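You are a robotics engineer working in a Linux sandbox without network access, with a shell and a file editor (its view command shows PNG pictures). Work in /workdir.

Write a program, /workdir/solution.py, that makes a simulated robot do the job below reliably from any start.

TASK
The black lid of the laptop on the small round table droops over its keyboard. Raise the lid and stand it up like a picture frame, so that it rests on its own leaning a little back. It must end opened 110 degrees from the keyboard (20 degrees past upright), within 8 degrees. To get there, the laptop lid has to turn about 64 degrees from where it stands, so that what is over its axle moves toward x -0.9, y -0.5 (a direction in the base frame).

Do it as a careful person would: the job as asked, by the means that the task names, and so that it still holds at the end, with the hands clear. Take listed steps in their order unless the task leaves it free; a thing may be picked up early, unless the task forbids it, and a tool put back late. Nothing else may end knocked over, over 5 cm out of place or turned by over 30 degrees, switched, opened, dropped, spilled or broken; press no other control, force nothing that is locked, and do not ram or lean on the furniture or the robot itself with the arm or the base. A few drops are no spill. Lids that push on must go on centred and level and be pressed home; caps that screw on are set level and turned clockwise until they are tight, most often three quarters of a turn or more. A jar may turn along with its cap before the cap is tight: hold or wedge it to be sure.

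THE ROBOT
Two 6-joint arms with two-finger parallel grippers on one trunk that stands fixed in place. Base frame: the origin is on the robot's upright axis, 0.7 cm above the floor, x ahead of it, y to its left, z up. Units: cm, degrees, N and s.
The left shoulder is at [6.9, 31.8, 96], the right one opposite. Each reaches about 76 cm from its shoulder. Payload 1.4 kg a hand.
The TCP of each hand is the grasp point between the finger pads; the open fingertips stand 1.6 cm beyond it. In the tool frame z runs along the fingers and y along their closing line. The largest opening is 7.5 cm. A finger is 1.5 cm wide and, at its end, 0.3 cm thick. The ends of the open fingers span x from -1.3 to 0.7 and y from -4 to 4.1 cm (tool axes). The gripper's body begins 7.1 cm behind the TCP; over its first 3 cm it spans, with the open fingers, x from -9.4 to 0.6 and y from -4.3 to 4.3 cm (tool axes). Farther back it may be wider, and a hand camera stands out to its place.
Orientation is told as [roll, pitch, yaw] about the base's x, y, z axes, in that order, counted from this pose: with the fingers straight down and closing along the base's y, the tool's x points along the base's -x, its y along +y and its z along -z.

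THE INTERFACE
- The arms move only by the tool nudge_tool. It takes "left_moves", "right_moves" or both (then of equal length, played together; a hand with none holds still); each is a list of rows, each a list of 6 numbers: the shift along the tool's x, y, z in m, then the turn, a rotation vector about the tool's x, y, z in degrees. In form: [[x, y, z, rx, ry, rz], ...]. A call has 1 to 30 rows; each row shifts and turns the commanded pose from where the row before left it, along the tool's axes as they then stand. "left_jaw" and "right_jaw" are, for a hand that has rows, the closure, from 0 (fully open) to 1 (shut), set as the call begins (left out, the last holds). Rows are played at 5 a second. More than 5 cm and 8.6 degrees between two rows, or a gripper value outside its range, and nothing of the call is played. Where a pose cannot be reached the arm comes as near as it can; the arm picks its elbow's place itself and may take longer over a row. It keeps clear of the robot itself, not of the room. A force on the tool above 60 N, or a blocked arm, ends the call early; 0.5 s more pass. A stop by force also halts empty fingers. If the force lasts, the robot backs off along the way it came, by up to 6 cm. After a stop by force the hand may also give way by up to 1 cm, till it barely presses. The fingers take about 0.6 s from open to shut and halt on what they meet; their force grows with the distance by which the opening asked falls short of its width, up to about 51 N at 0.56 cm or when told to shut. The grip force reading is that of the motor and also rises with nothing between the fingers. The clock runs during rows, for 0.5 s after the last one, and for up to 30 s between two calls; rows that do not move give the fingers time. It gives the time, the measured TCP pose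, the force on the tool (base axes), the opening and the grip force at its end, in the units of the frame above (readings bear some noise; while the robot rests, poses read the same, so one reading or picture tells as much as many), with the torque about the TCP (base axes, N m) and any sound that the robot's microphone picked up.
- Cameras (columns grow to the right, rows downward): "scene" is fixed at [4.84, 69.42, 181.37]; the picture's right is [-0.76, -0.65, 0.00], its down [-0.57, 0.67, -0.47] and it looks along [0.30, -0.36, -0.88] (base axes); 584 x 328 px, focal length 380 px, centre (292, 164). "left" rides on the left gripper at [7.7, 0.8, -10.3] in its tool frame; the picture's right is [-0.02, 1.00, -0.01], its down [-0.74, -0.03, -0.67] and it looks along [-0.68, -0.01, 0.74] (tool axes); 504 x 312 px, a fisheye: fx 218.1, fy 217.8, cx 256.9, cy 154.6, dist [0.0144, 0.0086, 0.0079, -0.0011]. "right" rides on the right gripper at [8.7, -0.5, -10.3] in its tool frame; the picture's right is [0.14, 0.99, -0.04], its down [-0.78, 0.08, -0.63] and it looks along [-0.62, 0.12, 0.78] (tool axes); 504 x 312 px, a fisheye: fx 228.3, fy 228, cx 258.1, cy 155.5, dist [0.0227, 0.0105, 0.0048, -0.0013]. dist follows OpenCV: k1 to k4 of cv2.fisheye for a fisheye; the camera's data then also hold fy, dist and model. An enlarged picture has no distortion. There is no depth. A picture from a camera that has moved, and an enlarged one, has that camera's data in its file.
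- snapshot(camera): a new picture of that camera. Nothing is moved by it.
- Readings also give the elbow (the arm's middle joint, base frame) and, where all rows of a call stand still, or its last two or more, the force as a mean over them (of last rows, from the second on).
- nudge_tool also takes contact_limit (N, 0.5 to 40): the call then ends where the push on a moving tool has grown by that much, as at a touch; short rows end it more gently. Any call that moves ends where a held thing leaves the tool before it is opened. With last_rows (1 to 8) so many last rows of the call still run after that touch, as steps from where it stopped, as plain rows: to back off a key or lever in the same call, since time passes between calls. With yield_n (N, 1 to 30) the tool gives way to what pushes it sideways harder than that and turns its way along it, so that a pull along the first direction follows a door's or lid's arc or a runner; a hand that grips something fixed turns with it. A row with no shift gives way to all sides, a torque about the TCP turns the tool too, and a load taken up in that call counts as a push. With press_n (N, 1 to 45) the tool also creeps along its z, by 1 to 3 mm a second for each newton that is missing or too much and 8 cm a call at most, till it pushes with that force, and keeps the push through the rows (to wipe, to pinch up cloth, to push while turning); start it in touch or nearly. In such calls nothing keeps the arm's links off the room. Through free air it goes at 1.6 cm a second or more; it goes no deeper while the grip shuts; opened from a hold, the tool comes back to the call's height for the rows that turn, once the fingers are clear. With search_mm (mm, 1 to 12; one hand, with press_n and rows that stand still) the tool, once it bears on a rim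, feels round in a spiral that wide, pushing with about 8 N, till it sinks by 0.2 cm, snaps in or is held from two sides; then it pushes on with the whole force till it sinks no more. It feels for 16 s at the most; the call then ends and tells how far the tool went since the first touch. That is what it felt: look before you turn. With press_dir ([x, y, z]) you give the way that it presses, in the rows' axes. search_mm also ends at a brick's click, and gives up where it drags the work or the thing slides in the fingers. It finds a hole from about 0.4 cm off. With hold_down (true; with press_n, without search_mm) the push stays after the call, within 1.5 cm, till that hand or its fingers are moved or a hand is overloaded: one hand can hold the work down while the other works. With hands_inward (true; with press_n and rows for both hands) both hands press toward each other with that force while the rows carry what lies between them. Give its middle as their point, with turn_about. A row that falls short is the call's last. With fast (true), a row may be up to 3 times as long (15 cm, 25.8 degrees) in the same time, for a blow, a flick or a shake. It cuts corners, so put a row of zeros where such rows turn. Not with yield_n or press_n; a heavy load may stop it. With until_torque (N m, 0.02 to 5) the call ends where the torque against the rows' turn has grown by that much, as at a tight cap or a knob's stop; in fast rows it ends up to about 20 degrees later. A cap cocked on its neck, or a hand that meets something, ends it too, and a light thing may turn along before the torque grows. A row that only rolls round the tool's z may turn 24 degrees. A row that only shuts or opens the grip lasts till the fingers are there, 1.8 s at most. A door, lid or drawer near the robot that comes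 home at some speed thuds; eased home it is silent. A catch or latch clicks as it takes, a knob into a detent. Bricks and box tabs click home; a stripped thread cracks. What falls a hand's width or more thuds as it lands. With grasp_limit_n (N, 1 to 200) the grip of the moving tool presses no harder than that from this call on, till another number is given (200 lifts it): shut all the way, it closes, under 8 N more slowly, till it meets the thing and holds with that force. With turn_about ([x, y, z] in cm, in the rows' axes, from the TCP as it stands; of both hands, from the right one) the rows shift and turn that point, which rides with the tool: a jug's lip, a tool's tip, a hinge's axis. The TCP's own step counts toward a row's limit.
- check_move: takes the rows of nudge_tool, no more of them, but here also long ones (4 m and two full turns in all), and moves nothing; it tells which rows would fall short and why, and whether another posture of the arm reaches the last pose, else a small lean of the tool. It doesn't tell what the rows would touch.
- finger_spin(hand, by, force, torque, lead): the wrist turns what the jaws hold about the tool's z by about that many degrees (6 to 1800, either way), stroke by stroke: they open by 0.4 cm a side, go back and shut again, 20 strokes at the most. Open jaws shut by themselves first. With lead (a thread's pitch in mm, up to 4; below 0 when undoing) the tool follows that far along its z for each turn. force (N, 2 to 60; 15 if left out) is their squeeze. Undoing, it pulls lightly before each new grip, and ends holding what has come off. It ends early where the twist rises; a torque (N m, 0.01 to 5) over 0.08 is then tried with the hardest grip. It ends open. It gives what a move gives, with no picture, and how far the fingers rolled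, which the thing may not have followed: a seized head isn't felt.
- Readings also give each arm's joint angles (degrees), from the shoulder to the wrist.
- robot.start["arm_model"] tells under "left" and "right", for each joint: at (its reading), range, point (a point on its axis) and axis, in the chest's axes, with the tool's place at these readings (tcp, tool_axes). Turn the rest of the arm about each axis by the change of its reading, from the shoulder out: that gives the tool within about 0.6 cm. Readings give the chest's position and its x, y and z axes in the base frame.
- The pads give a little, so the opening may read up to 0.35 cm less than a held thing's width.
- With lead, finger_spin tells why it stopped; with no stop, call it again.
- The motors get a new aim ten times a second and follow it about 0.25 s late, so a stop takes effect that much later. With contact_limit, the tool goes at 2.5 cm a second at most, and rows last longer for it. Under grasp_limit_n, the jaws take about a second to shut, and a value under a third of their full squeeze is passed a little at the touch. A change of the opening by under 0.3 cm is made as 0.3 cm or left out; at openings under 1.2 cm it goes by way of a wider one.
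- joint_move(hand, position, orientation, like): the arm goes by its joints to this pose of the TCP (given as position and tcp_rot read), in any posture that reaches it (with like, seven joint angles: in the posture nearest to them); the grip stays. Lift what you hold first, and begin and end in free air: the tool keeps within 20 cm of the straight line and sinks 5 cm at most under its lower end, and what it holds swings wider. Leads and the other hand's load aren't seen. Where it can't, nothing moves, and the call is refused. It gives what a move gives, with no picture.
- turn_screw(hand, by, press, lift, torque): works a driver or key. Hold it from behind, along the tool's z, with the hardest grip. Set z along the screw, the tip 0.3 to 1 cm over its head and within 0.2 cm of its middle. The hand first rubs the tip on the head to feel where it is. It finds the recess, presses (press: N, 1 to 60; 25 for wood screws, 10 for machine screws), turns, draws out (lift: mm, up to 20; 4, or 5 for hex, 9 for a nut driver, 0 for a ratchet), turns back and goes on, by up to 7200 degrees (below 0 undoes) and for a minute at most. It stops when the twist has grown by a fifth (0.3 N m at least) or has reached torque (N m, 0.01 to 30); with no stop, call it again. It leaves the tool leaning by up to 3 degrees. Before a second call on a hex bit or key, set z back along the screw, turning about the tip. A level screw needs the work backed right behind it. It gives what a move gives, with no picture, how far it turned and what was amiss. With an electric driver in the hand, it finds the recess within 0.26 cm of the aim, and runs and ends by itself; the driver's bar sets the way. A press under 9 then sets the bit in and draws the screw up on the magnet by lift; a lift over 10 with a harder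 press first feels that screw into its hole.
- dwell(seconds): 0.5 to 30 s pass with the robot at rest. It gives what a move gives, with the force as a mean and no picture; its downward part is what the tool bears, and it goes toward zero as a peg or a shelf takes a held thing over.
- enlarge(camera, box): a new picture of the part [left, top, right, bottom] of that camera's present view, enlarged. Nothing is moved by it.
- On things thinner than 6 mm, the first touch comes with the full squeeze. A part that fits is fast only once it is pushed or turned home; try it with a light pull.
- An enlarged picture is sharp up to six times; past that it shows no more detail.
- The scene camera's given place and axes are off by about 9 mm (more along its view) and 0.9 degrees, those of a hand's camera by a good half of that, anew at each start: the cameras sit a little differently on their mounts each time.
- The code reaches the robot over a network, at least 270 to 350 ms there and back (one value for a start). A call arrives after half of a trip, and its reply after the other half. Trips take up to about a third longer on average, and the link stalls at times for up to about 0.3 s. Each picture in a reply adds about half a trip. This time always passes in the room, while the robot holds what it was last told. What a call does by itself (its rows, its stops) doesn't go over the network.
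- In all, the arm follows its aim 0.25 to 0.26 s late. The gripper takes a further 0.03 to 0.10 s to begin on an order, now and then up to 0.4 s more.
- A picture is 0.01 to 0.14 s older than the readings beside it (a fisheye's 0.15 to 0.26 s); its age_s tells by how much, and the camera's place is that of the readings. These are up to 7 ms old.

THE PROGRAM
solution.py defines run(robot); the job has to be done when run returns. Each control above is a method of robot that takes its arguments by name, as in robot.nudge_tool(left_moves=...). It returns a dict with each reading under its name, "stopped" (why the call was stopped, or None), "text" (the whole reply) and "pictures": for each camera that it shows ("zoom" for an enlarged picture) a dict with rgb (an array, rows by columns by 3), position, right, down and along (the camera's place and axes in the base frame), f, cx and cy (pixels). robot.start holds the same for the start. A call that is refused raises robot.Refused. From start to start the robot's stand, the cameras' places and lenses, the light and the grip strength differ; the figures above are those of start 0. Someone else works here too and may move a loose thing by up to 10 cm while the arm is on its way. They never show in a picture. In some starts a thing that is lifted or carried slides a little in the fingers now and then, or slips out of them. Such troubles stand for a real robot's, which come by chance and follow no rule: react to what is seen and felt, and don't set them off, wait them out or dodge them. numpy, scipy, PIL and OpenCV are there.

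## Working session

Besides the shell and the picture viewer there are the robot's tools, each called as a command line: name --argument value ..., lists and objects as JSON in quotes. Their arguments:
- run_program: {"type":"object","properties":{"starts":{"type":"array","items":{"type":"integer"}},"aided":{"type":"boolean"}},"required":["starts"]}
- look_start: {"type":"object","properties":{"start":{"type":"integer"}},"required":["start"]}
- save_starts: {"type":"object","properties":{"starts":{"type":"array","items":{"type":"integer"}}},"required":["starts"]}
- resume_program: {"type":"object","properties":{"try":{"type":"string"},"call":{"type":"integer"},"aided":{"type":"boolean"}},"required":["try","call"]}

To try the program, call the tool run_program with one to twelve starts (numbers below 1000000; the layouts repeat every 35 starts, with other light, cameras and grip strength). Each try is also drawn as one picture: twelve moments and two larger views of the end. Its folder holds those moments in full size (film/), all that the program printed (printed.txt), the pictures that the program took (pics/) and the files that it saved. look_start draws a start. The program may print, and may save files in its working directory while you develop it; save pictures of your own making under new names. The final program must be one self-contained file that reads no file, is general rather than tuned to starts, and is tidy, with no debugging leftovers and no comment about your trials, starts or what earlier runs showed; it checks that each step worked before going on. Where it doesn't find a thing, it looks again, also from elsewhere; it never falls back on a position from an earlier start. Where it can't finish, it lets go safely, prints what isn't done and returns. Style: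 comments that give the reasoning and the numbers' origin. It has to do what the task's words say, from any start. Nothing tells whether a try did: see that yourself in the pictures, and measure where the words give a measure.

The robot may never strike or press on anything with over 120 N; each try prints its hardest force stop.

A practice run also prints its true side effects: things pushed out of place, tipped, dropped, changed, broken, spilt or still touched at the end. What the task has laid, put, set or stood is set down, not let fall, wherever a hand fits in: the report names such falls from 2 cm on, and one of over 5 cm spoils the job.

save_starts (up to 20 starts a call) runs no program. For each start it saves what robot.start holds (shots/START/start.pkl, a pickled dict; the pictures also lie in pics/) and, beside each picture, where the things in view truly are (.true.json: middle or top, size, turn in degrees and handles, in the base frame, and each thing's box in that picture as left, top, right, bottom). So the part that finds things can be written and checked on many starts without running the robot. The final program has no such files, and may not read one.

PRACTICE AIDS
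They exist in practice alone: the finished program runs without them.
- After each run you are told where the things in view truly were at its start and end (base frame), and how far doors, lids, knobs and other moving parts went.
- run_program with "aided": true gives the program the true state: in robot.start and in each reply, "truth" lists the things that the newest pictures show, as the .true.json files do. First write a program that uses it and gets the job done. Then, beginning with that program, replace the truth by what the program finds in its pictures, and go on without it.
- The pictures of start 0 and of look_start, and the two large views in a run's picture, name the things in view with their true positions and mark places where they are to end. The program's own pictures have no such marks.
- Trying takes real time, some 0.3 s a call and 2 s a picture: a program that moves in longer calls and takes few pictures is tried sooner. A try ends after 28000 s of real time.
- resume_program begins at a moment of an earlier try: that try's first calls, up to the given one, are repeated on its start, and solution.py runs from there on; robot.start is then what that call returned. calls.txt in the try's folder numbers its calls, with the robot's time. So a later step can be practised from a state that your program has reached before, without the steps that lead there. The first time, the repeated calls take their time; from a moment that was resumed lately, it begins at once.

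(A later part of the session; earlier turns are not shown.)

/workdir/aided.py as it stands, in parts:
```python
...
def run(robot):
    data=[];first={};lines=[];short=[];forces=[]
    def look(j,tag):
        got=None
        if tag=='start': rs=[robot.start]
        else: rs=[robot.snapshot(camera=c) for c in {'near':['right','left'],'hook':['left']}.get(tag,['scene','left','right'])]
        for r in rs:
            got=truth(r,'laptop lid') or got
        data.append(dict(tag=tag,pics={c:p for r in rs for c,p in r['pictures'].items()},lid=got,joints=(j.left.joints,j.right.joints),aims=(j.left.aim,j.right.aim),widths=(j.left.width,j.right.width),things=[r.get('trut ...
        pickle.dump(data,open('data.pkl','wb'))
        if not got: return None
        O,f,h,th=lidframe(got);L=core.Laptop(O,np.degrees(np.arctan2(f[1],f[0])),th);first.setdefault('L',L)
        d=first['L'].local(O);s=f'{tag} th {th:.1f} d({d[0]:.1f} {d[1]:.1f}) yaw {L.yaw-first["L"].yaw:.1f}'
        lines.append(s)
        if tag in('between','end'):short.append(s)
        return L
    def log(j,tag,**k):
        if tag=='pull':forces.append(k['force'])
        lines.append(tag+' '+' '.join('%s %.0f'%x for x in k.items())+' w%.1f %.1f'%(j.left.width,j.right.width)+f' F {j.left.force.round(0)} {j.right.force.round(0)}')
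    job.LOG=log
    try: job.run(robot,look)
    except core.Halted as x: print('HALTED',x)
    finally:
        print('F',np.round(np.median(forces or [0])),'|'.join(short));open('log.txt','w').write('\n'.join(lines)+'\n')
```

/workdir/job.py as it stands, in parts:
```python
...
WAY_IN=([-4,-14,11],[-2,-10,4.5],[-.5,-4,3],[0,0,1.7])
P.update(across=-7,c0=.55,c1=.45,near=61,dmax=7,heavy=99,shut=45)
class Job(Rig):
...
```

```bash
cd /workdir; cat sim.py; cat try1.py batch.py lib.py st7.py
```

```text
"""Own rough model of the arms, the table and the laptop, for trying controllers offline."""
import mujoco, pickle, sys, time
from geo import *
class Refused(Exception): pass
def S(v): return ' '.join('%.5f'%x for x in np.ravel(v))
def finger(s):
    V=[]
    for z,xs,t0,t1 in [(1.6,(.7,-.6),0,.25),(0,(.7,-2),0,.55),(-2,(.7,-3.8),0,1.1),(-4,(.7,-6),0,2.),(-6.3,(.7,-9.4),0,2.8)]:
        V.append([(x,s*t,z) for x in xs for t in (t0,t1)])
    return [np.array(V[i]+V[i+1])/100 for i in range(4)]
class Sim:
    Refused=Refused
    def __init__(s,n,tau=3.,mu=.33,mut=.3,pad=.9,seed=0,err=1.,mass=1.,flex=.075,fr=1.):
        rng=np.random.default_rng(seed+1000*n)
        s.start=pickle.load(open(f'/workdir/shots/{n}/start.pkl','rb'));s.T=things(n)
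        s.O,f,h,s.th0=lidframe(s.T['laptop lid']);s.A=np.c_[f,h,UP];s.flex=flex
        s.arms={k:Arm(s,k) for k in('left','right')}
        s.off={k:err*rng.normal(size=6)*[.2,.2,.3,1.5,1.5,1.5] for k in s.arms}
        X='';ACT='';EQ=''
        ME=''.join(f'<mesh name="f{j}{i}" vertex="{S(v)}"/>' for j,sg in enumerate((1,-1)) for i,v in enumerate(finger(sg)))
        for k,a in s.arms.items():
            ct='contype="2" conaffinity="5"' if k=='left' else 'contype="4" conaffinity="3"'
            for i in range(6):
                X+=f'<body name="{k}{i}" gravcomp="1"><inertial pos="{S(a.pt[i]/100)}" mass="{[1,1,1,.5,.4,.3][i]}" diaginertia=".002 .002 .002"/><joint name="{k}{i}" pos="{S(a.pt[i]/100)}" axis="{S(a.ax[i])}" range="{S(np.radians(a.rng[i]-a.at[i]))}" armature=".05" damping="{[8,8,8,1,1,1][i]}" frictionloss="{fr*[.8,.8,.8,.08,.08,.08][i]}"/>'
                ACT+=f'<position name="{k}{i}" joint="{k}{i}" kp="{KJ[i]/(1+flex)}"/>'
                if i in(1,2): X+=f'<geom name="{k}link{i}" type="capsule" fromto="{S(a.pt[i]/100)} {S(a.pt[i+1]/100)}" size=".035" {ct}/>'
                if i==3: X+=f'<geom name="{k}link3" type="capsule" fromto="{S(a.pt[3]/100)} {S((a.tcp+a.R@[-4.5,0,-16.5])/100+(a.pt[4]-a.tcp-a.R@[-4.5,0,-16.5])/np.linalg.norm(a.pt[4]-a.tcp-a.R@[-4.5,0,-16.5])*.045)}" size=".034" {ct}/>'
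            q=Rot.from_matrix(a.R).as_quat()
            X+=f'<body name="{k}tool" pos="{S(a.tcp/100)}" quat="{S(np.r_[q[3],q[:3]])}" gravcomp="1"><inertial pos="0 0 -.1" mass=".3" diaginertia=".001 .001 .001"/>'
            X+=f'<geom name="{k}plate" type="box" pos="-.044 0 -.082" size=".05 .043 .011" {ct}/><geom name="{k}motor" type="cylinder" pos="-.045 0 -.14" size=".031 .047" {ct}/><geom name="{k}cam" type="box" pos=".09 0 -.118" size=".017 .017 .017" {ct}/><geom name="{k}brk" type="box" pos=".035 0 -.122" size=".045 .006 .004" {ct}/>'
            for j,sg in enumerate((1,-1)):
                X+=f'<body name="{k}f{j}" gravcomp="1"><inertial pos="0 0 0" mass=".1" diaginertia=".0001 .0001 .0001"/><joint name="{k}f{j}" type="slide" axis="0 {sg} 0" range="0 .0375" armature="1" damping="100"/>'+''.join(f'<geom name="{k}f{j}_{i}" type="mesh" mesh="f{j}{i}" {ct}/>' for i in range(4))+f'<geom name="{k}f{j}_p" type="box" pos="-.0015 {sg*.0006} -.004" size=".0075 .0008 .0197" friction="{pad} .002 .0001" {ct}/></body>'
            EQ+=f'<joint joint1="{k}f0" joint2="{k}f1" solref=".005 1"/>'
            ACT+=f'<position name="{k}jaw" joint="{k}f0" kp="36000" forcerange="-102 102"/>'
            X+='</body>'*7
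        q=Rot.from_matrix(s.A).as_quat();Q=S(np.r_[q[3],q[:3]]);W=lambda p:S((s.O+s.A@p)/100)
        OB=''
        for nm,t in s.T.items():
            if nm in('water bottle','bottle cap'): OB+=f'<geom name="{nm}" type="cylinder" pos="{S(np.array(t["centre"])/100)}" size="{t["size"][0]/200} {t["size"][2]/200}"/>'
            if nm in('small parts box','parts carton'): OB+=f'<geom name="{nm}" type="box" pos="{S(np.array(t["centre"])/100)}" size="{S(np.array(t["size"])/200)}" euler="0 0 {np.radians(t["yaw"])}"/>'
        xml=f'''<mujoco><compiler angle="radian"/><option timestep=".002" integrator="implicitfast" cone="elliptic" impratio="10" noslip_iterations="3"/>
<default><geom friction="{mu} .002 .0001" solref=".006 1" contype="1" conaffinity="7"/></default><asset>{ME}</asset><worldbody><light pos="0 0 3"/>
<geom name="table" type="box" pos="{W([-1,3,-3.5])}" quat="{Q}" size=".31 .29 .02" friction="{mut} .002 .0001" priority="1" rgba="1 .5 0 1"/>{OB}{X}
<body name="base" pos="{W([0,0,0])}" quat="{Q}"><freejoint name="base"/><geom name="base" type="box" pos=".115 0 -.0075" size=".114 .148 .0075" mass="{.9*mass}"/>
<body name="lid"><joint name="lid" axis="0 -1 0" range="0 2.27" frictionloss="{tau}" damping=".05" armature=".002" solreffriction=".005 1" solimpfriction=".99 .999 .001"/><geom name="lid" type="box" pos=".1115 0 .0048" size=".1115 .148 .0035" mass="{.42*mass}" rgba=".1 .1 .1 1"/></body></body>
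</worldbody><equality>{EQ}</equality><actuator>{ACT}</actuator></mujoco>'''
        s.m=m=mujoco.MjModel.from_xml_string(xml);s.d=d=mujoco.MjData(m)
        d.joint('lid').qpos[0]=np.radians(s.th0)
        s.ji={k:[m.joint(f'{k}{i}').qposadr[0] for i in range(6)] for k in s.arms}
        s.ai={k:[m.actuator(f'{k}{i}').id for i in range(6)] for k in s.arms}
        s.w={k:7.5 for k in s.arms};s.wg=dict(s.w);s.gl={k:51. for k in s.arms}
        for k in s.arms:
            d.joint(k+'f0').qpos[0]=d.joint(k+'f1').qpos[0]=.0375;d.actuator(k+'jaw').ctrl[0]=.0375
            d.qpos[s.ji[k]]=np.radians(s.off[k])
        s.tipg={m.geom(f'{k}f{j}_{i}').id:(k,pad if i=='p' else mu) for k in s.arms for j in(0,1) for i in(0,'p')}
        for g in s.tipg: m.geom_priority[g]=2
        s.hits={};s.maxtilt=0;s.maxlead=0;s.blocked=0;s.calls=0
        s.play({k:a.q for k,a in s.arms.items()},.3)
        s.start=dict(s.start);s.start['truth']=s.truth()
    def qm(s,k):
        a=s.arms[k];qt=np.degrees(s.d.qpos[s.ji[k]])+a.at-s.off[k];return qt+s.flex/(1+s.flex)*(a.q-qt)
    def play(s,goal,T):
        n=max(1,int(T/.02));q0={k:a.q.copy() for k,a in s.arms.items()}
        for i in range(n):
            for k,a in s.arms.items():
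                a.q=q0[k]+(goal.get(k,q0[k])-q0[k])*(i+1)/n
                s.d.ctrl[s.ai[k]]=np.radians(a.q-a.at+s.off[k])
                s.w[k]+=np.clip(s.wg[k]-s.w[k],-.25,.25);j=s.m.actuator(k+'jaw');s.d.ctrl[j.id]=s.w[k]/200;j.forcerange[:]=[-2*s.gl[k],2*s.gl[k]]
            mujoco.mj_step(s.m,s.d,10)
            for (g1,g2),fr in zip(s.d.contact.geom,s.d.contact.frame):
                for g in(g1,g2):
                    if g in s.tipg:
                        k,mu=s.tipg[g];s.m.geom_friction[g,0]=mu if abs(s.d.body(k+'tool').xmat[1::3]@fr[:3])>.65 else .02
        for (a,b),F in s.contacts().items(): s.hits[a,b]=max(s.hits.get((a,b),0),np.linalg.norm(F[0]))
        s.maxtilt=max(s.maxtilt,s.state()[4])
    def contacts(s):
        C={};f=np.zeros(6)
        for i in range(s.d.ncon):
            c=s.d.contact[i];a,b=s.m.geom(c.geom1).name,s.m.geom(c.geom2).name
            mujoco.mj_contactForce(s.m,s.d,i,f);F=c.frame.reshape(3,3).T@f[:3]
            if not a.startswith(('left','right')):a,b,F=b,a,-F
            if (a,b) in(('base','table'),('table','base')) or f[0]<.05:continue
            k=(a.split('_')[0],b);o=C.get(k,[np.zeros(3),np.zeros(3),0]);C[k]=[o[0]+F@s.A,o[1]+f[0]*((c.pos*100-s.O)@s.A),o[2]+f[0]]
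        return {k:(v[0],v[1]/v[2]) for k,v in C.items()}
    def state(s):
        b=s.d.body('base');R=s.A.T@b.xmat.reshape(3,3);c=(b.xpos*100-s.O)@s.A+R@[11.5,0,0]-[11.5,0,0]
        return np.degrees(s.d.joint('lid').qpos[0]),c[0],c[1],np.degrees(np.arctan2(R[1,0],R[0,0])),np.degrees(np.arccos(min(1,R[2,2])))
    def show(s): return 'th %.1f d(%.1f %.1f) yaw %.1f tilt %.1f '%s.state()+' '.join(f'{a}>{b} {F.round(0)}@{p.round(0)}' for (a,b),(F,p) in s.contacts().items())
    def truth(s):
        b=s.d.body('base');R=b.xmat.reshape(3,3)
        return [dict(name='laptop lid',axis=list(-R[:,1]),pivot=list(b.xpos*100-14.8*R[:,1]),now=s.state()[0])]
    def read(s,stopped=None):
        r=dict(time=s.d.time,stopped=stopped,pictures={},text='')
        for k,a in s.arms.items():
            q=s.qm(k);p,R,P,X=a.fk(q);Jm=np.r_[np.cross(X,(p-P)/100).T,X.T]
            W=-np.linalg.lstsq(Jm.T,KJ*np.radians(a.q-q),rcond=1e-3)[0]
            r.update({k+'_position':list(p),k+'_tcp_rot':list(Rot.from_matrix(R@R0).as_euler('xyz',degrees=True)),k+'_joint angles':list(np.insert(q,2,0)),k+'_width':round(float(s.d.joint(k+'f0').qpos[0]*200),2),k+'_contact_force':list(W[:3]),k+'_wrist_torque':list(W[3:])})
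        return r
    def solve(s,a,p,R,q):
        for _ in range(8):
            p1,R1,P,X=a.fk(q);e=np.r_[p-p1,15*Rot.from_matrix(R@R1.T).as_rotvec()]
            if np.abs(e).max()<1e-3:break
            Jm=np.r_[np.cross(X,p1-P).T,15*X.T];q=np.clip(q+np.degrees(Jm.T@np.linalg.solve(Jm@Jm.T+.05*np.eye(6),e)),a.rng[:,0],a.rng[:,1])
        return q
    def nudge_tool(s,left_moves=None,right_moves=None,left_jaw=None,right_jaw=None,grasp_limit_n=None,**kw):
        M={k:v for k,v in(('left',left_moves),('right',right_moves)) if v};s.calls+=1
        for k,j in(('left',left_jaw),('right',right_jaw)):
            if j is not None and k in M:
                if not 0<=j<=1: raise Refused('jaw')
                s.wg[k]=7.5*(1-j)
            if grasp_limit_n and k in M:s.gl[k]=min(51,grasp_limit_n)
        n=len(next(iter(M.values())));assert n<=30
        for i in range(n):
            g={}
            for k,rows in M.items():
                a=s.arms[k];x=np.array(rows[i]);assert np.linalg.norm(x[:3])<=.05 and np.linalg.norm(x[3:])<=8.6
                a.cp=a.cp+a.cR@x[:3]*100;a.cR=a.cR@Rot.from_rotvec(x[3:],degrees=True).as_matrix();g[k]=s.solve(a,a.cp,a.cR,a.q)
            s.play(g,.2)
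            for k in M:
                a=s.arms[k];q=s.qm(k);lead=np.linalg.norm(a.fk(q)[0]-a.cp);s.maxlead=max(s.maxlead,lead)
                if lead>24:
                    s.blocked+=1;a.cp,a.cR=a.fk(q)[:2];s.play({k:q},.1);s.play({},.5);return s.read(f'stopped ({k} hand): the arm was blocked')
        s.play({},.5);return s.read()
    def dwell(s,seconds): s.play({},seconds);return s.read()
    def snapshot(s,camera):
        r=s.read();r['truth']=s.truth();return r
import re,sys,job,core
from sim import *
def one(n,verbose=False,noise=0,P={},**kw):
    core.P.update(P)
    s=Sim(n,**kw);rng=np.random.default_rng(n+kw.get('seed',0));e=rng.normal(size=5)*noise;rec={}
    def look(j,tag):
        O,f,h,th=lidframe(s.truth()[0]);return core.Laptop(O+e[:3]*[.5,.5,.4],np.degrees(np.arctan2(f[1],f[0]))+e[3],th+1.5*e[4])
    def log(j,tag,**k):
        rec.setdefault(tag,s.state())
        if verbose and re.match(verbose,tag):print(tag,' '.join('%s %.0f'%x for x in k.items()),'w%.1f|'%(j.left.width),re.sub(r'\S*>table \[.*?\]@\[.*?\]|left|ight|\.(?=[ \]])'+('' if P.get('at') else r'|@\[.*?\]'),'',s.show()).replace('  ',' ').replace('  ',' ').replace('[ ','['))
    job.LOG=log
    try: job.run(s,look);msg=''
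    except core.Halted as x: msg=str(x)
    bad={k:round(v) for k,v in s.hits.items() if k[1] not in('lid','base','table') or not k[0][-2:] in('f0','f1','te')}
    return f"{n} "+' '.join('%s %.2g'%(k,kw[k]) for k in('tau','pad','mut') if k in kw)+''.join(f'|{t[:3]} %.0f (%.1f %.1f) y%.0f'%rec[t][:4] for t in('drew','levered','pulled','end') if t in rec)+f' tilt {s.maxtilt:.0f} lead {s.maxlead:.0f} t {s.d.time:.0f} {bad or ""} {msg}'
if __name__=='__main__':
    A=sys.argv+['{}']*3
    print(one(int(A[1]),A[3],tau=float(A[2]),P=eval(A[4]),**dict(dict(err=0),**eval(A[5]))))
import os;os.environ['OMP_NUM_THREADS']='1';os.environ['OPENBLAS_NUM_THREADS']='1'
import sys,multiprocessing as mp,try1,numpy as np
def w(a):
    try: return str(a.get('P') or '')+' '+try1.one(**dict(dict(err=0),**a))
    except Exception as e:
        import traceback;return f'{a} EXC {traceback.format_exc()[-300:]}'
def R(n,seed,lo=.6,hi=4.8,**k):
    g=np.random.default_rng(n*100+seed);return dict(dict(n=n,seed=seed,err=1,noise=1,tau=g.uniform(lo,hi),pad=g.uniform(.4,.9),mut=g.uniform(.26,.36)),**k)
if __name__=='__main__':
    with mp.Pool(2,maxtasksperchild=1) as p:
        for r in p.imap(w,eval(sys.argv[1])): print(r.replace("'",""),flush=True)
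import numpy as np,pickle
from scipy.spatial.transform import Rotation as Rot
from scipy.optimize import least_squares
np.set_printoptions(precision=2,suppress=True,linewidth=200)
J=[0,1,3,4,5,6]
R0=np.diag([-1.,1,-1])
def rot(axis,a):
    x,y,z=axis; K=np.array([[0,-z,y],[z,0,-x],[-y,x,0]])
    return np.eye(3)+np.sin(a)*K+(1-np.cos(a))*K@K
def rpy2R(a): return Rot.from_euler('xyz',a,degrees=True).as_matrix()@R0
def rv(R): return np.degrees(Rot.from_matrix(R).as_rotvec())
class Arm:
    def __init__(s,robot,side):
        start=robot.start; s.robot=robot; s.side=side
        m=start['arm_model'][side]; c=np.array(start['chest position']); A=np.array(start['chest axes']).T
        s.at=np.array(m['at'])[J]; s.rng=np.array(m['range'])[J]
        s.pt=np.array(m['point'])[J]@A.T+c; s.ax=np.array(m['axis'])[J]@A.T
        s.ax/=np.linalg.norm(s.ax,axis=1)[:,None]
        s.tcp=A@np.array(m['tcp'])+c; s.R=Rot.from_matrix(A@np.array(m['tool_axes']).T).as_matrix()
        s.q=s.at.copy(); s.cp,s.cR=s.fk(s.q)[:2]; s.last=start
    def fk(s,q):
        R=np.eye(3);t=np.zeros(3);P=[];X=[]
        for i in range(6):
            P.append(R@s.pt[i]+t);X.append(R@s.ax[i])
            r=rot(s.ax[i],np.radians(q[i]-s.at[i]))
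            t=t+R@(s.pt[i]-r@s.pt[i]);R=R@r
        return R@s.tcp+t,R@s.R,np.array(P),np.array(X)
    def ik(s,p,R,q0,wr=0.3):
        def f(q):
            a,B=s.fk(q)[:2]; return np.r_[a-p,wr*rv(R.T@B),0.001*(q-q0)]
        lo=s.rng[:,0]+3;hi=s.rng[:,1]-3; lo[2]=22
        r=least_squares(f,np.clip(q0,lo+.1,hi-.1),bounds=(lo,hi)); return r.x,np.linalg.norm(r.fun[:3]),np.linalg.norm(r.fun[3:6])/wr
    def rows(s,qs,ds=3.,da=6.):
        rows=[];q=s.q;p,R=s.cp,s.cR
        for q1 in qs:
            n=1
            while True:
                ps=[s.fk(q+(q1-q)*k/n)[:2] for k in range(n+1)]
                if all(np.linalg.norm(a[0]-b[0])<=ds and np.linalg.norm(rv(a[1].T@b[1]))<=da for a,b in zip(ps,ps[1:])):break
                n+=1
            for p1,R1 in ps[1:]:
                rows.append([*(R.T@(p1-p)/100),*rv(R.T@R1)]);p,R=p1,R1
            q=q1
        s.q=q;s.cp,s.cR=p,R
        return [[float(v) for v in r] for r in rows]
    def go(s,qs,jaw=None,ds=3.,da=6.,**kw):
        rows=s.rows(qs,ds,da)
        for i in range(0,len(rows),30):
            a={s.side+'_moves':rows[i:i+30],**kw}
            if jaw is not None:a[s.side+'_jaw']=jaw
            r=s.last=s.robot.nudge_tool(**a)
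            if r['stopped']: print('STOPPED',r['stopped']);break
        s.report();return r
    def report(s):
        r=s.last;p=np.array(r[s.side+'_position']);R=rpy2R(r[s.side+'_tcp_rot']);q=np.array(r[s.side+'_joint angles'])[J]
        a,B=s.fk(q)[:2]
        print(f"t={r['time']:.1f} p",p,'dp',p-s.cp,'dR',rv(R@s.cR.T),'dq',q-s.q,'F',r[s.side+'_contact_force'],'w',r[s.side+'_width'],'fkerr',round(np.linalg.norm(a-p),2),round(np.linalg.norm(rv(B.T@R)),2))
def truth(r,name):
    t=r.get('truth') or []
    if isinstance(t,dict): t=t.get('things',[])
    for x in t:
        if x['name']==name:return x
def lidframe(l):
    h=-np.array(l['axis']);h/=np.linalg.norm(h); f=np.cross(h,[0,0,1]); return np.array(l['pivot'])+14.8*h,f,h,l['now']
KJ=np.array([80,80,80,10,10,10.])
def offset(a,q,pt,F,M=(0,0,0)):
    """joint offsets (deg) that make the arm at q exert force F (N) at world point pt (cm) and moment M (Nm)"""
    p,R,P,X=a.fk(q)
    tau=np.array([X[i]@(np.cross((pt-P[i])/100,F)+M) for i in range(6)])
    return np.degrees(tau/KJ)
def both(robot,goals,jaws={},ds=2.,da=4.,hold=0,**kw):
    """goals: {arm: q}; straight in joint space, played together"""
    n=1
    while True:
        P={a:[a.fk(a.q+(q-a.q)*k/n)[:2] for k in range(n+1)] for a,q in goals.items()}
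        if all(np.linalg.norm(x[0]-y[0])<=ds and np.linalg.norm(rv(x[1].T@y[1]))<=da for ps in P.values() for x,y in zip(ps,ps[1:])):break
        n+=1
    rows={}
    for a,ps in P.items():
        p,R=a.cp,a.cR;rr=[]
        for p1,R1 in ps[1:]:
            rr.append([float(v) for v in (*(R.T@(p1-p)/100),*rv(R.T@R1))]);p,R=p1,R1
        rows[a]=rr+[[0.]*6]*hold;a.cp,a.cR,a.q=p,R,goals[a]
    for i in range(0,n+hold,30):
        r=robot.nudge_tool(**{a.side+'_moves':rr[i:i+30] for a,rr in rows.items()},**{a.side+'_jaw':v for a,v in jaws.items()},**kw)
        for a in goals:a.last=r
        if r['stopped']: print('STOPPED',r['stopped']);raise SystemExit
    return r
def meas(a,r): return np.array(r[a.side+'_joint angles'])[J]
def lim(a,q,o,qm=None,mx=21.):
    p=a.fk(q if qm is None else qm)[0]
    while np.linalg.norm(a.fk(q+o)[0]-p)>mx:o=o*.97
    return q+o
from job import *
import geo,sys
np.set_printoptions(precision=1,suppress=True,linewidth=200)
def lap(s):
    O,f,h,th=geo.lidframe(geo.things(s)['laptop lid']);return Laptop(O,np.degrees(np.arctan2(f[1],f[0])),th)
if __name__=='__main__':
  for s in map(int,sys.argv[1:]):
    L=lap(s);a=Arm(geo.FakeRobot(s).start,'right');print(s)
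    q=a.reach(L.world(SPOT),pointing(L,70,40,10),np.array([5,70,45,30,40,-25.]),lower_tip(0))
    for th in (40,46,52,58,64,70,74):
        w=np.interp(th,[46,64],[0,7.5]);q=lever_pose(a,L,th,w,SPOT,q);p,r=a.pose(q);C=L.local(p+np.array([upper_heel(w),[.7,w/2+2.8,-6.3],[-9.4,4.3,-9.3],[.6,4.3,-9.3]])@r.T);u,n=lid_axes(th);Rl=L.axes.T@r
        e=Rotation.from_matrix(Rl).as_euler('ZYZ',degrees=True)-[0,90,0]
        print(' ',th,L.local(p+r@lower_tip(w)),'n',C@n,'h',C[:,1],'r',(C@u)[[0,2]],'ypr',e.round(0),'q',q.round(0))
def lid_distance(points, angle):
    beyond = np.c_[-HALF_WIDTH - points[:, 1], SCREEN - points @ lid_axes(angle)[1]]
    return np.linalg.norm(np.maximum(beyond, 0), axis=1) + np.minimum(beyond.max(axis=1), 0)
```

```bash
cd /workdir; sed -i "s/forces.append(k\['force'\])/forces.append(k['T'])/; s/print('F',np.round/print('T',np.round/" aided.py; sed -i 's/shut=45)/shut=48)/' job.py; cp aided.py solution.py; cat geo.py | head -40
```

```text
from lib import *
import json
UP=np.array([0,0,1.])
class FakeRobot:
    def __init__(s,n): s.start=pickle.load(open(f'/workdir/shots/{n}/start.pkl','rb'))
def things(n):
    T={}
    for c in ['scene','left','right']:
        for t in json.load(open(f'/workdir/shots/{n}/pics/000_{c}.true.json'))['things']: T.setdefault(t['name'],t)
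    return T
def hand_balls(w):
    g=w/2;B=[]
    for s in (1,-1):
        for z,xs,t0,t1 in [(1.6,(.7,-.6),0,.25),(0,(.7,-2),0,.55),(-2,(.7,-3.8),.1,1.1),(-4,(.7,-6),.3,2.),(-6.3,(.7,-4,-9.4),.4,2.8)]:
            for x in xs:
                for t in (t0,t1): B.append((x,s*(g+t),z,0,s if z>-5 else 0))
    for x in (.6,-4.4,-9.4):
        for y in (-4.3,0,4.3):
            for z in (-7.1,-9.3): B.append((x,y,z,0,0))
    B+=[(-4.5,0,-12,3,0),(-4.5,0,-16,3.2,0),(-8.3,0,-11,1.8,0),(9,0,-11.8,1.9,0),(2,0,-12.2,.6,0),(5.5,0,-12.2,.6,0)]
    return np.array(B)
def arm_balls(a,q,HB):
    p,R,P,X=a.fk(q)
    pts=[HB[:,:3]@R.T+p];rad=[HB[:,3]]
    w5=p+R@[-4.5,0,-16.5]; e=P[4]-w5; e/=np.linalg.norm(e)
    ex=[w5+4.5*e,P[3],(P[3]+w5)/2+3*e]+[P[2]+(P[3]-P[2])*k for k in (0,.25,.5,.75)]
    return p,R,np.vstack(pts+[ex]),np.r_[HB[:,3],3.8,3.8,3.5,4.5,3.8,3.6,3.5],np.r_[HB[:,4],[0]*7]
def sbox(L,c,hs):
    d=np.abs(L-c)-hs; return np.linalg.norm(np.maximum(d,0),axis=1)+np.minimum(d.max(1),0)
def scyl(L,cx,cy,r,z0,z1):
    d=np.c_[np.hypot(L[:,0]-cx,L[:,1]-cy)-r,np.abs(L[:,2]-(z0+z1)/2)-(z1-z0)/2]; return np.linalg.norm(np.maximum(d,0),axis=1)+np.minimum(d.max(1),0)
def slid(L,th):
    t=np.radians(th);c,s=np.cos(t),np.sin(t)
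    return sbox(np.c_[L[:,0]*c+L[:,2]*s,L[:,1],-L[:,0]*s+L[:,2]*c],[11.1,0,.48],[11.2,14.8,.35])
def sbase(L): return sbox(L,[11.5,0,-.75],[11.4,14.8,.75])
def edge(th,h,r=22.25,n=0.15):
    t=np.radians(th);return np.array([r*np.cos(t)-n*np.sin(t),h,r*np.sin(t)+n*np.cos(t)])
```

run_program --starts '[3,10,12,34]' --aided true

```text
start 3: the program ran to its end; ended at 131 s after 85 calls; force stops 0; side effects: none; picture: runs/027_start3/film.png
truly, at the start (base frame, cm): laptop lid middle [58.7, -4.1, 85.5], turned to 60.4 degrees (shut 0.0, open 130.0); parts carton middle [57.6, 28.2, 78.8], turned 101.0 degrees; parts box lid middle [56.1, 18.8, 78.7], turned 89.0 degrees; adapter lead middle [58.3, -26.2, 74.3]; small parts box middle [56.1, 18.8, 76.4], turned 89.0 degrees; laptop cable plug middle [58.2, -20.1, 74.8], turned 164.0 degrees; usb adapter middle [62.6, -29.4, 71.1], turned 6.0 degrees; small screwdriver middle [34.7, -2.1, 74.8], turned 104.0 degrees; small screwdriver middle [27.8, 4.3, 74.8], turned -59.0 degrees; water bottle middle [71.2, 16.3, 87.6], turned 93.0 degrees; usb cable middle [69.6, -17.1, 74.9]; bottle cap middle [71.2, 16.3, 102.5], turned 93.0 degrees; laptop middle [64.9, -5.9, 74.8], turned 164.0 degrees
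truly, at the end (base frame, cm): laptop lid middle [48.7, -1.0, 85.8], turned to 111.0 degrees (shut 0.0, open 130.0); adapter lead middle [57.1, -25.9, 74.5]; laptop cable plug middle [57.1, -19.7, 74.8], turned 163.0 degrees; usb adapter middle [61.2, -29.9, 71.3], turned 12.0 degrees; small screwdriver middle [34.7, -2.1, 74.8], turned 104.0 degrees; small screwdriver middle [27.8, 4.3, 74.8], turned -59.0 degrees; bottle cap middle [71.2, 16.3, 102.5], turned 93.0 degrees; parts box lid middle [56.1, 18.8, 78.7], turned 89.0 degrees; usb cable middle [69.7, -17.8, 74.7]; small parts box middle [56.1, 18.8, 76.4], turned 89.0 degrees; laptop middle [64.0, -5.6, 74.8], turned 163.0 degrees; water bottle middle [71.2, 16.3, 87.6], turned 93.0 degrees; parts carton middle [57.6, 28.2, 78.8], turned 101.0 degrees
truly, parts that move: laptop lid turns from 0 (shut) to 130 (open) degrees: 60.4 at the start, 60.1 to 111 on the way, 111 at the end; laptop power key slides from 0 (shut) to 1 (open) mm: -0 at the start, -0 to -0 on the way, -0 at the end
T 19.0 between th 69.7 d(-0.9 0.2) yaw -1.1|between th 111.0 d(-0.9 0.2) yaw -1.1|end th 111.0 d(-0.9 0.2) yaw -1.1

start 10: the program ran to its end; ended at 112 s after 65 calls; force stops 0; side effects: laptop was pushed out of place; laptop is still touched; laptop lid is still touched; picture: runs/027_start10/film.png
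truly, at the start (base frame, cm): laptop lid middle [63.5, 1.9, 84.4], turned to 51.0 degrees (shut 0.0, open 130.0); parts carton middle [53.9, 34.1, 78.6], turned 126.0 degrees; parts box lid middle [56.4, 24.5, 78.6], turned 101.0 degrees; small parts box middle [56.4, 24.5, 76.3], turned 101.0 degrees; small screwdriver middle [31.6, 15.4, 74.5], turned -86.0 degrees; adapter lead middle [65.2, -19.7, 74.2]; small screwdriver middle [38.2, 3.6, 74.5], turned 146.0 degrees; water bottle middle [72.3, 26.3, 87.5], turned 123.0 degrees; bottle cap middle [72.3, 26.3, 102.3], turned 123.0 degrees; laptop middle [68.3, 1.4, 74.6], turned 174.0 degrees
truly, at the end (base frame, cm): laptop lid middle [57.3, 3.0, 85.3], turned to 59.7 degrees (shut 0.0, open 130.0); laptop cable plug middle [61.8, -12.2, 74.7], turned -177.0 degrees; adapter lead middle [63.8, -18.3, 74.7]; usb adapter middle [68.9, -22.4, 72.5], turned 48.0 degrees; laptop middle [63.6, 3.3, 74.6], turned -177.0 degrees; usb cable middle [80.8, -8.1, 73.3]; laptop power key middle [54.9, 15.2, 75.5], slid to -0.0 (shut 0.0, open 0.1); usb plug middle [86.2, 9.8, 74.3], turned 143.0 degrees; small screwdriver middle [38.2, 3.6, 74.5], turned 146.0 degrees; parts box lid middle [56.4, 24.5, 78.6], turned 101.0 degrees; water bottle middle [72.3, 26.3, 87.5], turned 123.0 degrees; bottle cap middle [72.3, 26.3, 102.3], turned 123.0 degrees; small parts box middle [56.4, 24.5, 76.3], turned 101.0 degrees; parts carton middle [53.9, 34.1, 78.6], turned 126.0 degrees; small screwdriver middle [31.6, 15.4, 74.5], turned -86.0 degrees
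truly, parts that move: laptop lid turns from 0 (shut) to 130 (open) degrees: 51 at the start, 50.8 to 59.7 on the way, 59.7 at the end; laptop power key slides from 0 (shut) to 1 (open) mm: -0 at the start, -0 to -0 on the way, -0 at the end
HALTED stopped in row 4 (left hand): the arm was blocked (hand on something outside); the commanded pose is now the measured one
T 16.0 between th 59.4 d(-0.1 0.7) yaw -1.1

start 12: the program ran to its end; ended at 64 s after 41 calls; force stops 0; side effects: laptop is still touched; laptop lid is still touched; picture: runs/027_start12/film.png
truly, at the start (base frame, cm): laptop lid middle [63.2, -3.7, 85.3], turned to 62.1 degrees (shut 0.0, open 130.0); parts carton middle [60.1, 29.1, 78.1], turned 84.0 degrees; parts box lid middle [58.9, 18.2, 78.3], turned 109.0 degrees; small screwdriver middle [33.4, 11.7, 74.3], turned -48.0 degrees; small parts box middle [58.9, 18.2, 76.0], turned 109.0 degrees; adapter lead middle [65.4, -25.7, 74.0]; laptop cable plug middle [64.7, -19.7, 74.4], turned 170.0 degrees; small screwdriver middle [39.8, -2.2, 74.3], turned 116.0 degrees; water bottle middle [70.2, 20.7, 87.2], turned 85.0 degrees; bottle cap middle [70.2, 20.7, 102.1], turned 85.0 degrees; laptop middle [69.8, -4.8, 74.4], turned 170.0 degrees
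truly, at the end (base frame, cm): laptop lid middle [63.2, -3.7, 85.3], turned to 62.2 degrees (shut 0.0, open 130.0); laptop cable plug middle [64.8, -19.6, 74.4], turned 171.0 degrees; laptop middle [69.8, -4.8, 74.4], turned 171.0 degrees; usb cable middle [79.9, -14.5, 73.8]; adapter lead middle [65.4, -25.7, 73.9]; usb adapter middle [69.8, -28.6, 70.5], turned 12.0 degrees; small screwdriver middle [39.8, -2.2, 74.3], turned 116.0 degrees; usb plug middle [89.8, 2.4, 74.0], turned 92.0 degrees; small parts box middle [58.9, 18.2, 76.0], turned 109.0 degrees; parts box lid middle [58.9, 18.2, 78.3], turned 109.0 degrees; small screwdriver middle [33.4, 11.7, 74.3], turned -48.0 degrees; water bottle middle [70.2, 20.7, 87.2], turned 85.0 degrees; parts carton middle [60.1, 29.1, 78.1], turned 84.0 degrees; bottle cap middle [70.2, 20.7, 102.1], turned 85.0 degrees
truly, parts that move: laptop lid turns from 0 (shut) to 130 (open) degrees: 62.1 at the start, 61.8 to 62.2 on the way, 62.2 at the end
HALTED stopped in row 2 (right hand): the arm was blocked (hand on something outside); the commanded pose is now the measured one
T 0.0

start 34: the program ran to its end; ended at 102 s after 59 calls; force stops 0; side effects: laptop is still touched; laptop lid is still touched; picture: runs/027_start34/film.png
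truly, at the start (base frame, cm): laptop lid middle [65.5, 0.5, 83.4], turned to 48.7 degrees (shut 0.0, open 130.0); parts carton middle [52.3, 31.9, 77.6], turned 138.0 degrees; parts box lid middle [59.6, 24.8, 77.8], turned 77.0 degrees; small screwdriver middle [34.5, 15.8, 73.8], turned -51.0 degrees; small parts box middle [59.6, 24.8, 75.5], turned 77.0 degrees; small screwdriver middle [39.2, -4.4, 73.8], turned 128.0 degrees; adapter lead middle [65.8, -21.1, 73.5]; water bottle middle [72.7, 22.0, 86.7], turned 105.0 degrees; bottle cap middle [72.7, 22.0, 101.6], turned 105.0 degrees
truly, at the end (base frame, cm): laptop lid middle [64.4, 0.6, 84.1], turned to 55.5 degrees (shut 0.0, open 130.0); laptop cable plug middle [64.9, -15.1, 73.9], turned 171.0 degrees; usb cable middle [78.1, -11.5, 73.3]; adapter lead middle [65.7, -21.2, 73.4]; laptop middle [69.9, -0.3, 73.9], turned 171.0 degrees; laptop power key middle [64.0, 13.2, 74.7], slid to -0.0 (shut 0.0, open 0.1); water bottle middle [72.7, 22.0, 86.7], turned 105.0 degrees; bottle cap middle [72.7, 22.0, 101.6], turned 105.0 degrees; small screwdriver middle [39.2, -4.4, 73.8], turned 128.0 degrees; parts box lid middle [59.6, 24.8, 77.8], turned 77.0 degrees; small parts box middle [59.6, 24.8, 75.5], turned 77.0 degrees; small screwdriver middle [34.5, 15.8, 73.8], turned -51.0 degrees; parts carton middle [52.3, 31.9, 77.6], turned 138.0 degrees
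truly, parts that move: laptop lid turns from 0 (shut) to 130 (open) degrees: 48.7 at the start, 48.4 to 55.6 on the way, 55.5 at the end; laptop power key slides from 0 (shut) to 1 (open) mm: -0 at the start, -0 to -0 on the way, -0 at the end
HALTED stopped in row 2 (left hand): the arm was blocked (hand on something outside); the commanded pose is now the measured one
T 7.0 between th 55.5 d(-0.2 -0.0) yaw 0.0
```

```bash
cd /workdir; for s in 10 12 34; do echo == $s; cat runs/027_start$s/log.txt | sed 's/  */ /g'; done
```

```text
== 10
start th 51.0 d(0.0 0.0) yaw 0.0
views th 51.0 d(0.0 0.0) yaw 0.0
near th 51.0 d(0.0 0.0) yaw 0.0
seated z -2 f 139 w0.0 0.0 F [ 0. 0. -2.] [ 4. -1. 8.]
lever s 0 heave 0 sh 100 lag 2 f -6 h -3 z -1 w0.0 0.0 F [-17. 6. 13.] [-4. -2. 14.]
lever s 70 heave 1 sh 100 lag 2 f -5 h -4 z 0 w0.0 5.2 F [-16. 6. 14.] [ 3. -1. 11.]
lever s 100 heave 1 sh 100 lag 4 f -7 h -3 z -0 w0.0 7.0 F [-17. 8. 13.] [-5. -2. 12.]
lever s 200 heave 0 sh 100 lag 1 f 0 h -1 z -1 w0.0 0.0 F [-8. 1. 9.] [-1. -0. 13.]
lever s 220 heave 0 sh 100 lag -0 f -1 h 0 z 2 w0.0 0.0 F [-9. 1. 10.] [ 0. 0. 13.]
lever s 240 heave 0 sh 100 lag -1 f -3 h 2 z 2 w0.0 0.0 F [-8. 1. 9.] [-2. -0. 11.]
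lever s 260 heave 0 sh 100 lag -1 f -1 h 1 z 2 w0.0 0.0 F [-9. 1. 9.] [-1. -1. 12.]
lever s 280 heave 0 sh 100 lag -1 f -1 h 0 z 2 w0.0 0.0 F [-8. 2. 10.] [-5. -1. 13.]
lever s 300 heave 0 sh 100 lag 0 f 0 h 0 z 2 w0.0 0.0 F [-8. 1. 10.] [ 2. 1. 12.]
lever s 320 heave 0 sh 100 lag 0 f 2 h -2 z 2 w0.0 0.8 F [-8. 1. 9.] [-4. -1. 13.]
lever s 340 heave 0 sh 100 lag 3 f 5 h -3 z 0 w0.0 1.6 F [-8. 1. 10.] [ 5. 1. 10.]
lever s 360 heave 1 sh 100 lag 5 f 9 h -6 z 2 w0.0 2.3 F [-9. 1. 10.] [ 2. -2. 10.]
lever s 380 heave 3 sh 100 lag 8 f 14 h -8 z 3 w0.0 3.2 F [-10. 1. 10.] [ 6. -0. 9.]
lever s 400 heave 5 sh 100 lag 13 f 20 h -11 z 3 w0.0 4.0 F [-9. 2. 10.] [ 7. -0. 9.]
lever s 400 heave 8 sh 100 lag 12 f 20 h -11 z 3 w0.0 4.0 F [-11. 3. 10.] [ 6. -3. 8.]
lever s 400 heave 11 sh 100 lag 11 f 19 h -11 z 3 w0.0 4.0 F [-15. 3. 11.] [10. -4. 7.]
lever s 400 heave 14 sh 100 lag 8 f 16 h -8 z 5 w0.0 4.0 F [-15. 4. 10.] [ 6. -6. 8.]
lever s 420 heave 16 sh 100 lag -0 f 5 h 1 z 7 w0.0 4.7 F [-17. 3. 8.] [12. -6. 8.]
lever s 440 heave 16 sh 100 lag -4 f -1 h 5 z 10 w0.0 5.3 F [-15. 3. 9.] [14. -6. 10.]
lever s 460 heave 15 sh 100 lag 1 f 0 h 1 z 8 w0.0 5.9 F [-15. 3. 10.] [13. -4. 10.]
lever s 480 heave 15 sh 100 lag 3 f 0 h -2 z 7 w0.0 6.6 F [-17. 4. 10.] [15. -5. 12.]
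lever s 500 heave 16 sh 100 lag 4 f 4 h -2 z 11 w0.0 7.3 F [-20. 6. 10.] [13. -6. 13.]
lever s 520 heave 17 sh 100 lag -1 f 1 h 3 z 15 w0.0 7.3 F [-20. 5. 10.] [ 6. -6. 13.]
levered w0.0 0.0 F [-4. 2. -5.] [-7. 0. 3.]
between th 59.4 d(-0.1 0.7) yaw -1.1
hook th 59.4 d(-0.1 0.7) yaw -1.1
straddled skew 69 est 61 r 243 w7.5 0.0 F [ 3. -0. 6.] [-1. -2. 20.]
pull c 17 j4 55 s 68 T 0 I 6 F 0 Q 0 est 62 r 243 z -2 w7.5 0.0 F [ 7. -3. 7.] [-3. -1. 23.]
pull c 17 j4 57 s 64 T 1 I 6 F 1 Q 0 est 63 r 245 z -1 w7.5 0.0 F [-4. 3. 3.] [ 2. -0. 22.]
pull c 17 j4 62 s 62 T 4 I 8 F 2 Q 0 est 64 r 247 z -1 w7.5 0.0 F [-0. 2. 5.] [ 0. -1. 22.]
pull c 17 j4 66 s 61 T 8 I 11 F 4 Q 0 est 64 r 248 z -2 w7.5 0.0 F [ 8. -0. 6.] [-6. -1. 24.]
pull c 17 j4 70 s 59 T 12 I 13 F 6 Q 0 est 65 r 248 z -2 w7.5 0.0 F [5. 2. 7.] [-2. 1. 24.]
pull c 17 j4 74 s 57 T 16 I 14 F 7 Q 0 est 66 r 247 z -2 w7.5 0.0 F [8. 1. 8.] [-2. 0. 22.]
pull c 17 j4 76 s 55 T 20 I 14 F 9 Q 0 est 67 r 246 z -2 w7.5 0.0 F [4. 4. 7.] [-1. 1. 24.]
pull c 17 j4 79 s 53 T 24 I 15 F 11 Q 0 est 67 r 244 z -2 w7.5 0.0 F [5. 5. 6.] [-2. 1. 24.]
pull c 17 j4 80 s 52 T 28 I 14 F 13 Q 0 est 68 r 244 z -1 w7.5 0.0 F [13. -0. 5.] [-3. 1. 24.]
pull c 17 j4 82 s 50 T 32 I 15 F 14 Q 0 est 70 r 239 z -1 w7.5 0.0 F [11. 3. 6.] [-4. 0. 25.]
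pull c 17 j4 82 s 48 T 35 I 14 F 16 Q 0 est 71 r 234 z -2 w7.5 0.0 F [13. 2. 6.] [-3. 1. 24.]
== 12
start th 62.1 d(0.0 0.0) yaw 0.0
views th 62.1 d(0.0 0.0) yaw 0.0
near th 62.1 d(0.0 0.0) yaw 0.0
seated z 5 f 143 w0.0 0.0 F [-3. 2. -2.] [-3. -1. 12.]
lever s 200 heave 0 sh 100 lag 2 f 1 h -4 z -1 w0.0 0.0 F [-8. 3. 6.] [ 4. -0. 12.]
lever s 220 heave 0 sh 100 lag 1 f -0 h 1 z -0 w0.0 0.0 F [-7. 3. 8.] [ 5. -0. 11.]
lever s 240 heave 1 sh 100 lag 1 f -1 h 0 z -1 w0.0 0.0 F [-7. 3. 9.] [ 3. -0. 12.]
lever s 260 heave 1 sh 100 lag 0 f -4 h -0 z -2 w0.0 0.0 F [-7. 2. 8.] [-6. -1. 13.]
lever s 280 heave 1 sh 100 lag 0 f -2 h -1 z -1 w0.0 0.0 F [-8. 3. 7.] [ 2. -1. 11.]
lever s 300 heave 1 sh 100 lag 0 f -3 h 0 z -2 w0.0 0.0 F [-7. 4. 8.] [-5. -1. 12.]
lever s 320 heave 1 sh 100 lag 2 f 1 h -3 z -2 w0.0 0.8 F [-8. 4. 8.] [ 3. 0. 12.]
lever s 340 heave 2 sh 100 lag 1 f -0 h -0 z -2 w0.0 1.6 F [-7. 3. 8.] [-7. -1. 12.]
lever s 360 heave 2 sh 100 lag -0 f -1 h 1 z -1 w0.0 2.4 F [-7. 3. 7.] [ 6. -0. 10.]
lever s 380 heave 2 sh 100 lag 1 f -0 h -1 z -2 w0.0 3.1 F [-7. 3. 8.] [-0. 0. 11.]
lever s 400 heave 2 sh 100 lag -0 f -0 h 1 z -1 w0.0 4.0 F [-8. 4. 8.] [-3. -0. 11.]
lever s 420 heave 2 sh 100 lag 1 f -0 h 0 z -2 w0.0 4.7 F [-7. 3. 9.] [ 3. -1. 11.]
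lever s 440 heave 3 sh 100 lag 0 f 0 h 1 z -2 w0.0 5.4 F [-7. 3. 8.] [8. 0. 9.]
lever s 460 heave 3 sh 100 lag -1 f -2 h 2 z -2 w0.0 6.1 F [-8. 3. 9.] [ 0. -0. 10.]
lever s 480 heave 2 sh 100 lag 3 f 3 h -0 z -2 w0.0 6.8 F [-7. 4. 8.] [ 7. -0. 10.]
lever s 500 heave 3 sh 100 lag 8 f 9 h -5 z -1 w0.0 7.4 F [-7. 2. 8.] [ 0. 1. 10.]
lever s 500 heave 6 sh 100 lag 9 f 11 h -5 z -1 w0.0 7.4 F [-8. 3. 8.] [12. 0. 8.]
lever s 500 heave 8 sh 100 lag 8 f 10 h -5 z -1 w0.0 7.4 F [-8. 2. 7.] [ 8. -1. 9.]
lever s 520 heave 11 sh 100 lag 11 f 10 h -7 z -0 w0.0 7.3 F [-9. 4. 8.] [10. -2. 9.]
lever s 520 heave 14 sh 100 lag 10 f 10 h -7 z -0 w0.0 7.3 F [-11. 4. 7.] [10. -2. 11.]
lever s 520 heave 17 sh 100 lag 10 f 9 h -6 z -1 w0.0 7.3 F [-16. 6. 8.] [12. -3. 10.]
lever s 520 heave 20 sh 100 lag 9 f 10 h -6 z -0 w0.0 7.3 F [-19. 6. 8.] [10. -4. 12.]
lever s 520 heave 22 sh 100 lag 9 f 9 h -5 z -1 w0.0 7.3 F [-21. 6. 9.] [16. -5. 12.]
lever s 520 heave 25 sh 100 lag 9 f 8 h -5 z -1 w0.0 7.2 F [-24. 8. 9.] [15. -3. 14.]
== 34
start th 48.7 d(0.0 0.0) yaw 0.0
views th 48.7 d(0.0 0.0) yaw 0.0
near th 48.7 d(0.0 0.0) yaw 0.0
seated z 2 f 144 w0.0 0.0 F [ 0. 1. -1.] [-4. -1. 11.]
lever s 0 heave 0 sh 100 lag 1 f -2 h -4 z -1 w0.0 0.0 F [-9. 4. 9.] [-4. -1. 13.]
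lever s 70 heave 0 sh 100 lag -0 f -2 h -3 z 2 w0.0 5.2 F [-10. 5. 8.] [ 3. -1. 11.]
lever s 100 heave 0 sh 100 lag 3 f -1 h -3 z 1 w0.0 6.9 F [-9. 4. 10.] [-2. -3. 11.]
lever s 200 heave 0 sh 100 lag -2 f -2 h -1 z 2 w0.0 0.0 F [-7. 3. 7.] [ 5. 0. 11.]
lever s 220 heave 0 sh 100 lag -1 f -4 h 1 z 2 w0.0 0.0 F [-6. 2. 8.] [ 4. 0. 11.]
lever s 240 heave 0 sh 100 lag -2 f -4 h 0 z 2 w0.0 0.0 F [-6. 3. 8.] [-4. -0. 12.]
lever s 260 heave 0 sh 100 lag -1 f -4 h -1 z 1 w0.0 0.0 F [-7. 3. 7.] [-2. -0. 13.]
lever s 280 heave 0 sh 100 lag -0 f -2 h -1 z 1 w0.0 0.0 F [-7. 2. 6.] [ 4. 1. 11.]
lever s 300 heave 0 sh 100 lag -1 f -2 h -1 z 2 w0.0 0.0 F [-6. 3. 8.] [ 2. 1. 12.]
lever s 320 heave 0 sh 100 lag 2 f 3 h -5 z 2 w0.0 0.8 F [-7. 2. 9.] [-4. -1. 12.]
lever s 340 heave 1 sh 100 lag 5 f 9 h -7 z 2 w0.0 1.6 F [-6. 2. 8.] [ 6. -0. 11.]
lever s 360 heave 2 sh 100 lag 8 f 15 h -11 z 4 w0.0 2.3 F [-6. 2. 8.] [-2. -2. 11.]
lever s 360 heave 5 sh 100 lag 8 f 14 h -9 z 3 w0.0 2.3 F [-5. 3. 7.] [-2. -3. 10.]
lever s 380 heave 7 sh 100 lag 11 f 20 h -12 z 3 w0.0 3.2 F [-7. 1. 8.] [ 7. -2. 8.]
lever s 380 heave 10 sh 100 lag 11 f 19 h -12 z 4 w0.0 3.2 F [-10. 3. 9.] [10. -4. 7.]
lever s 380 heave 13 sh 100 lag 8 f 18 h -10 z 5 w0.0 3.2 F [-12. 4. 7.] [ 6. -6. 6.]
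lever s 380 heave 16 sh 100 lag 4 f 11 h -5 z 6 w0.0 3.2 F [-14. 3. 7.] [ 3. -7. 8.]
lever s 400 heave 17 sh 100 lag -1 f 5 h -0 z 10 w0.0 4.0 F [-16. 4. 7.] [11. -8. 8.]
lever s 420 heave 16 sh 100 lag -5 f -0 h 4 z 11 w0.0 4.6 F [-14. 3. 7.] [ 8. -8. 10.]
lever s 440 heave 15 sh 100 lag -5 f -0 h 5 z 13 w0.0 5.4 F [-13. 2. 8.] [ 8. -7. 10.]
lever s 460 heave 13 sh 100 lag -2 f -1 h 3 z 12 w0.0 5.8 F [-13. 4. 8.] [12. -6. 11.]
lever s 480 heave 13 sh 100 lag 3 f 4 h -2 z 13 w0.0 6.6 F [-12. 4. 8.] [12. -6. 12.]
levered w0.0 0.0 F [ 2. -3. 0.] [-1. 1. 1.]
between th 55.5 d(-0.2 -0.0) yaw 0.0
hook th 55.5 d(-0.2 -0.0) yaw 0.0
straddled skew 82 est 58 r 231 w7.5 0.0 F [-4. 3. 8.] [ 1. 1. 20.]
pull c 17 j4 48 s 80 T 0 I 8 F 0 Q 0 est 58 r 231 z 0 w7.5 0.0 F [3. 1. 8.] [ 3. 1. 22.]
pull c 17 j4 51 s 75 T 0 I 8 F 0 Q 0 est 59 r 232 z 0 w7.5 0.0 F [ 7. -2. 4.] [ 3. 0. 22.]
pull c 17 j4 57 s 74 T 5 I 11 F 2 Q 0 est 60 r 234 z -1 w7.5 0.0 F [3. 0. 5.] [ 0. 0. 22.]
pull c 17 j4 63 s 73 T 9 I 15 F 4 Q 0 est 60 r 235 z -1 w7.5 0.0 F [6. 2. 7.] [-1. 0. 23.]
pull c 20 j4 66 s 72 T 13 I 17 F 6 Q 0 est 60 r 236 z 0 w7.5 0.0 F [7. 2. 7.] [ 2. 1. 22.]
pull c 26 j4 67 s 72 T 18 I 17 F 8 Q 0 est 61 r 236 z 0 w7.5 0.0 F [12. -0. 7.] [ 2. 1. 22.]
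```

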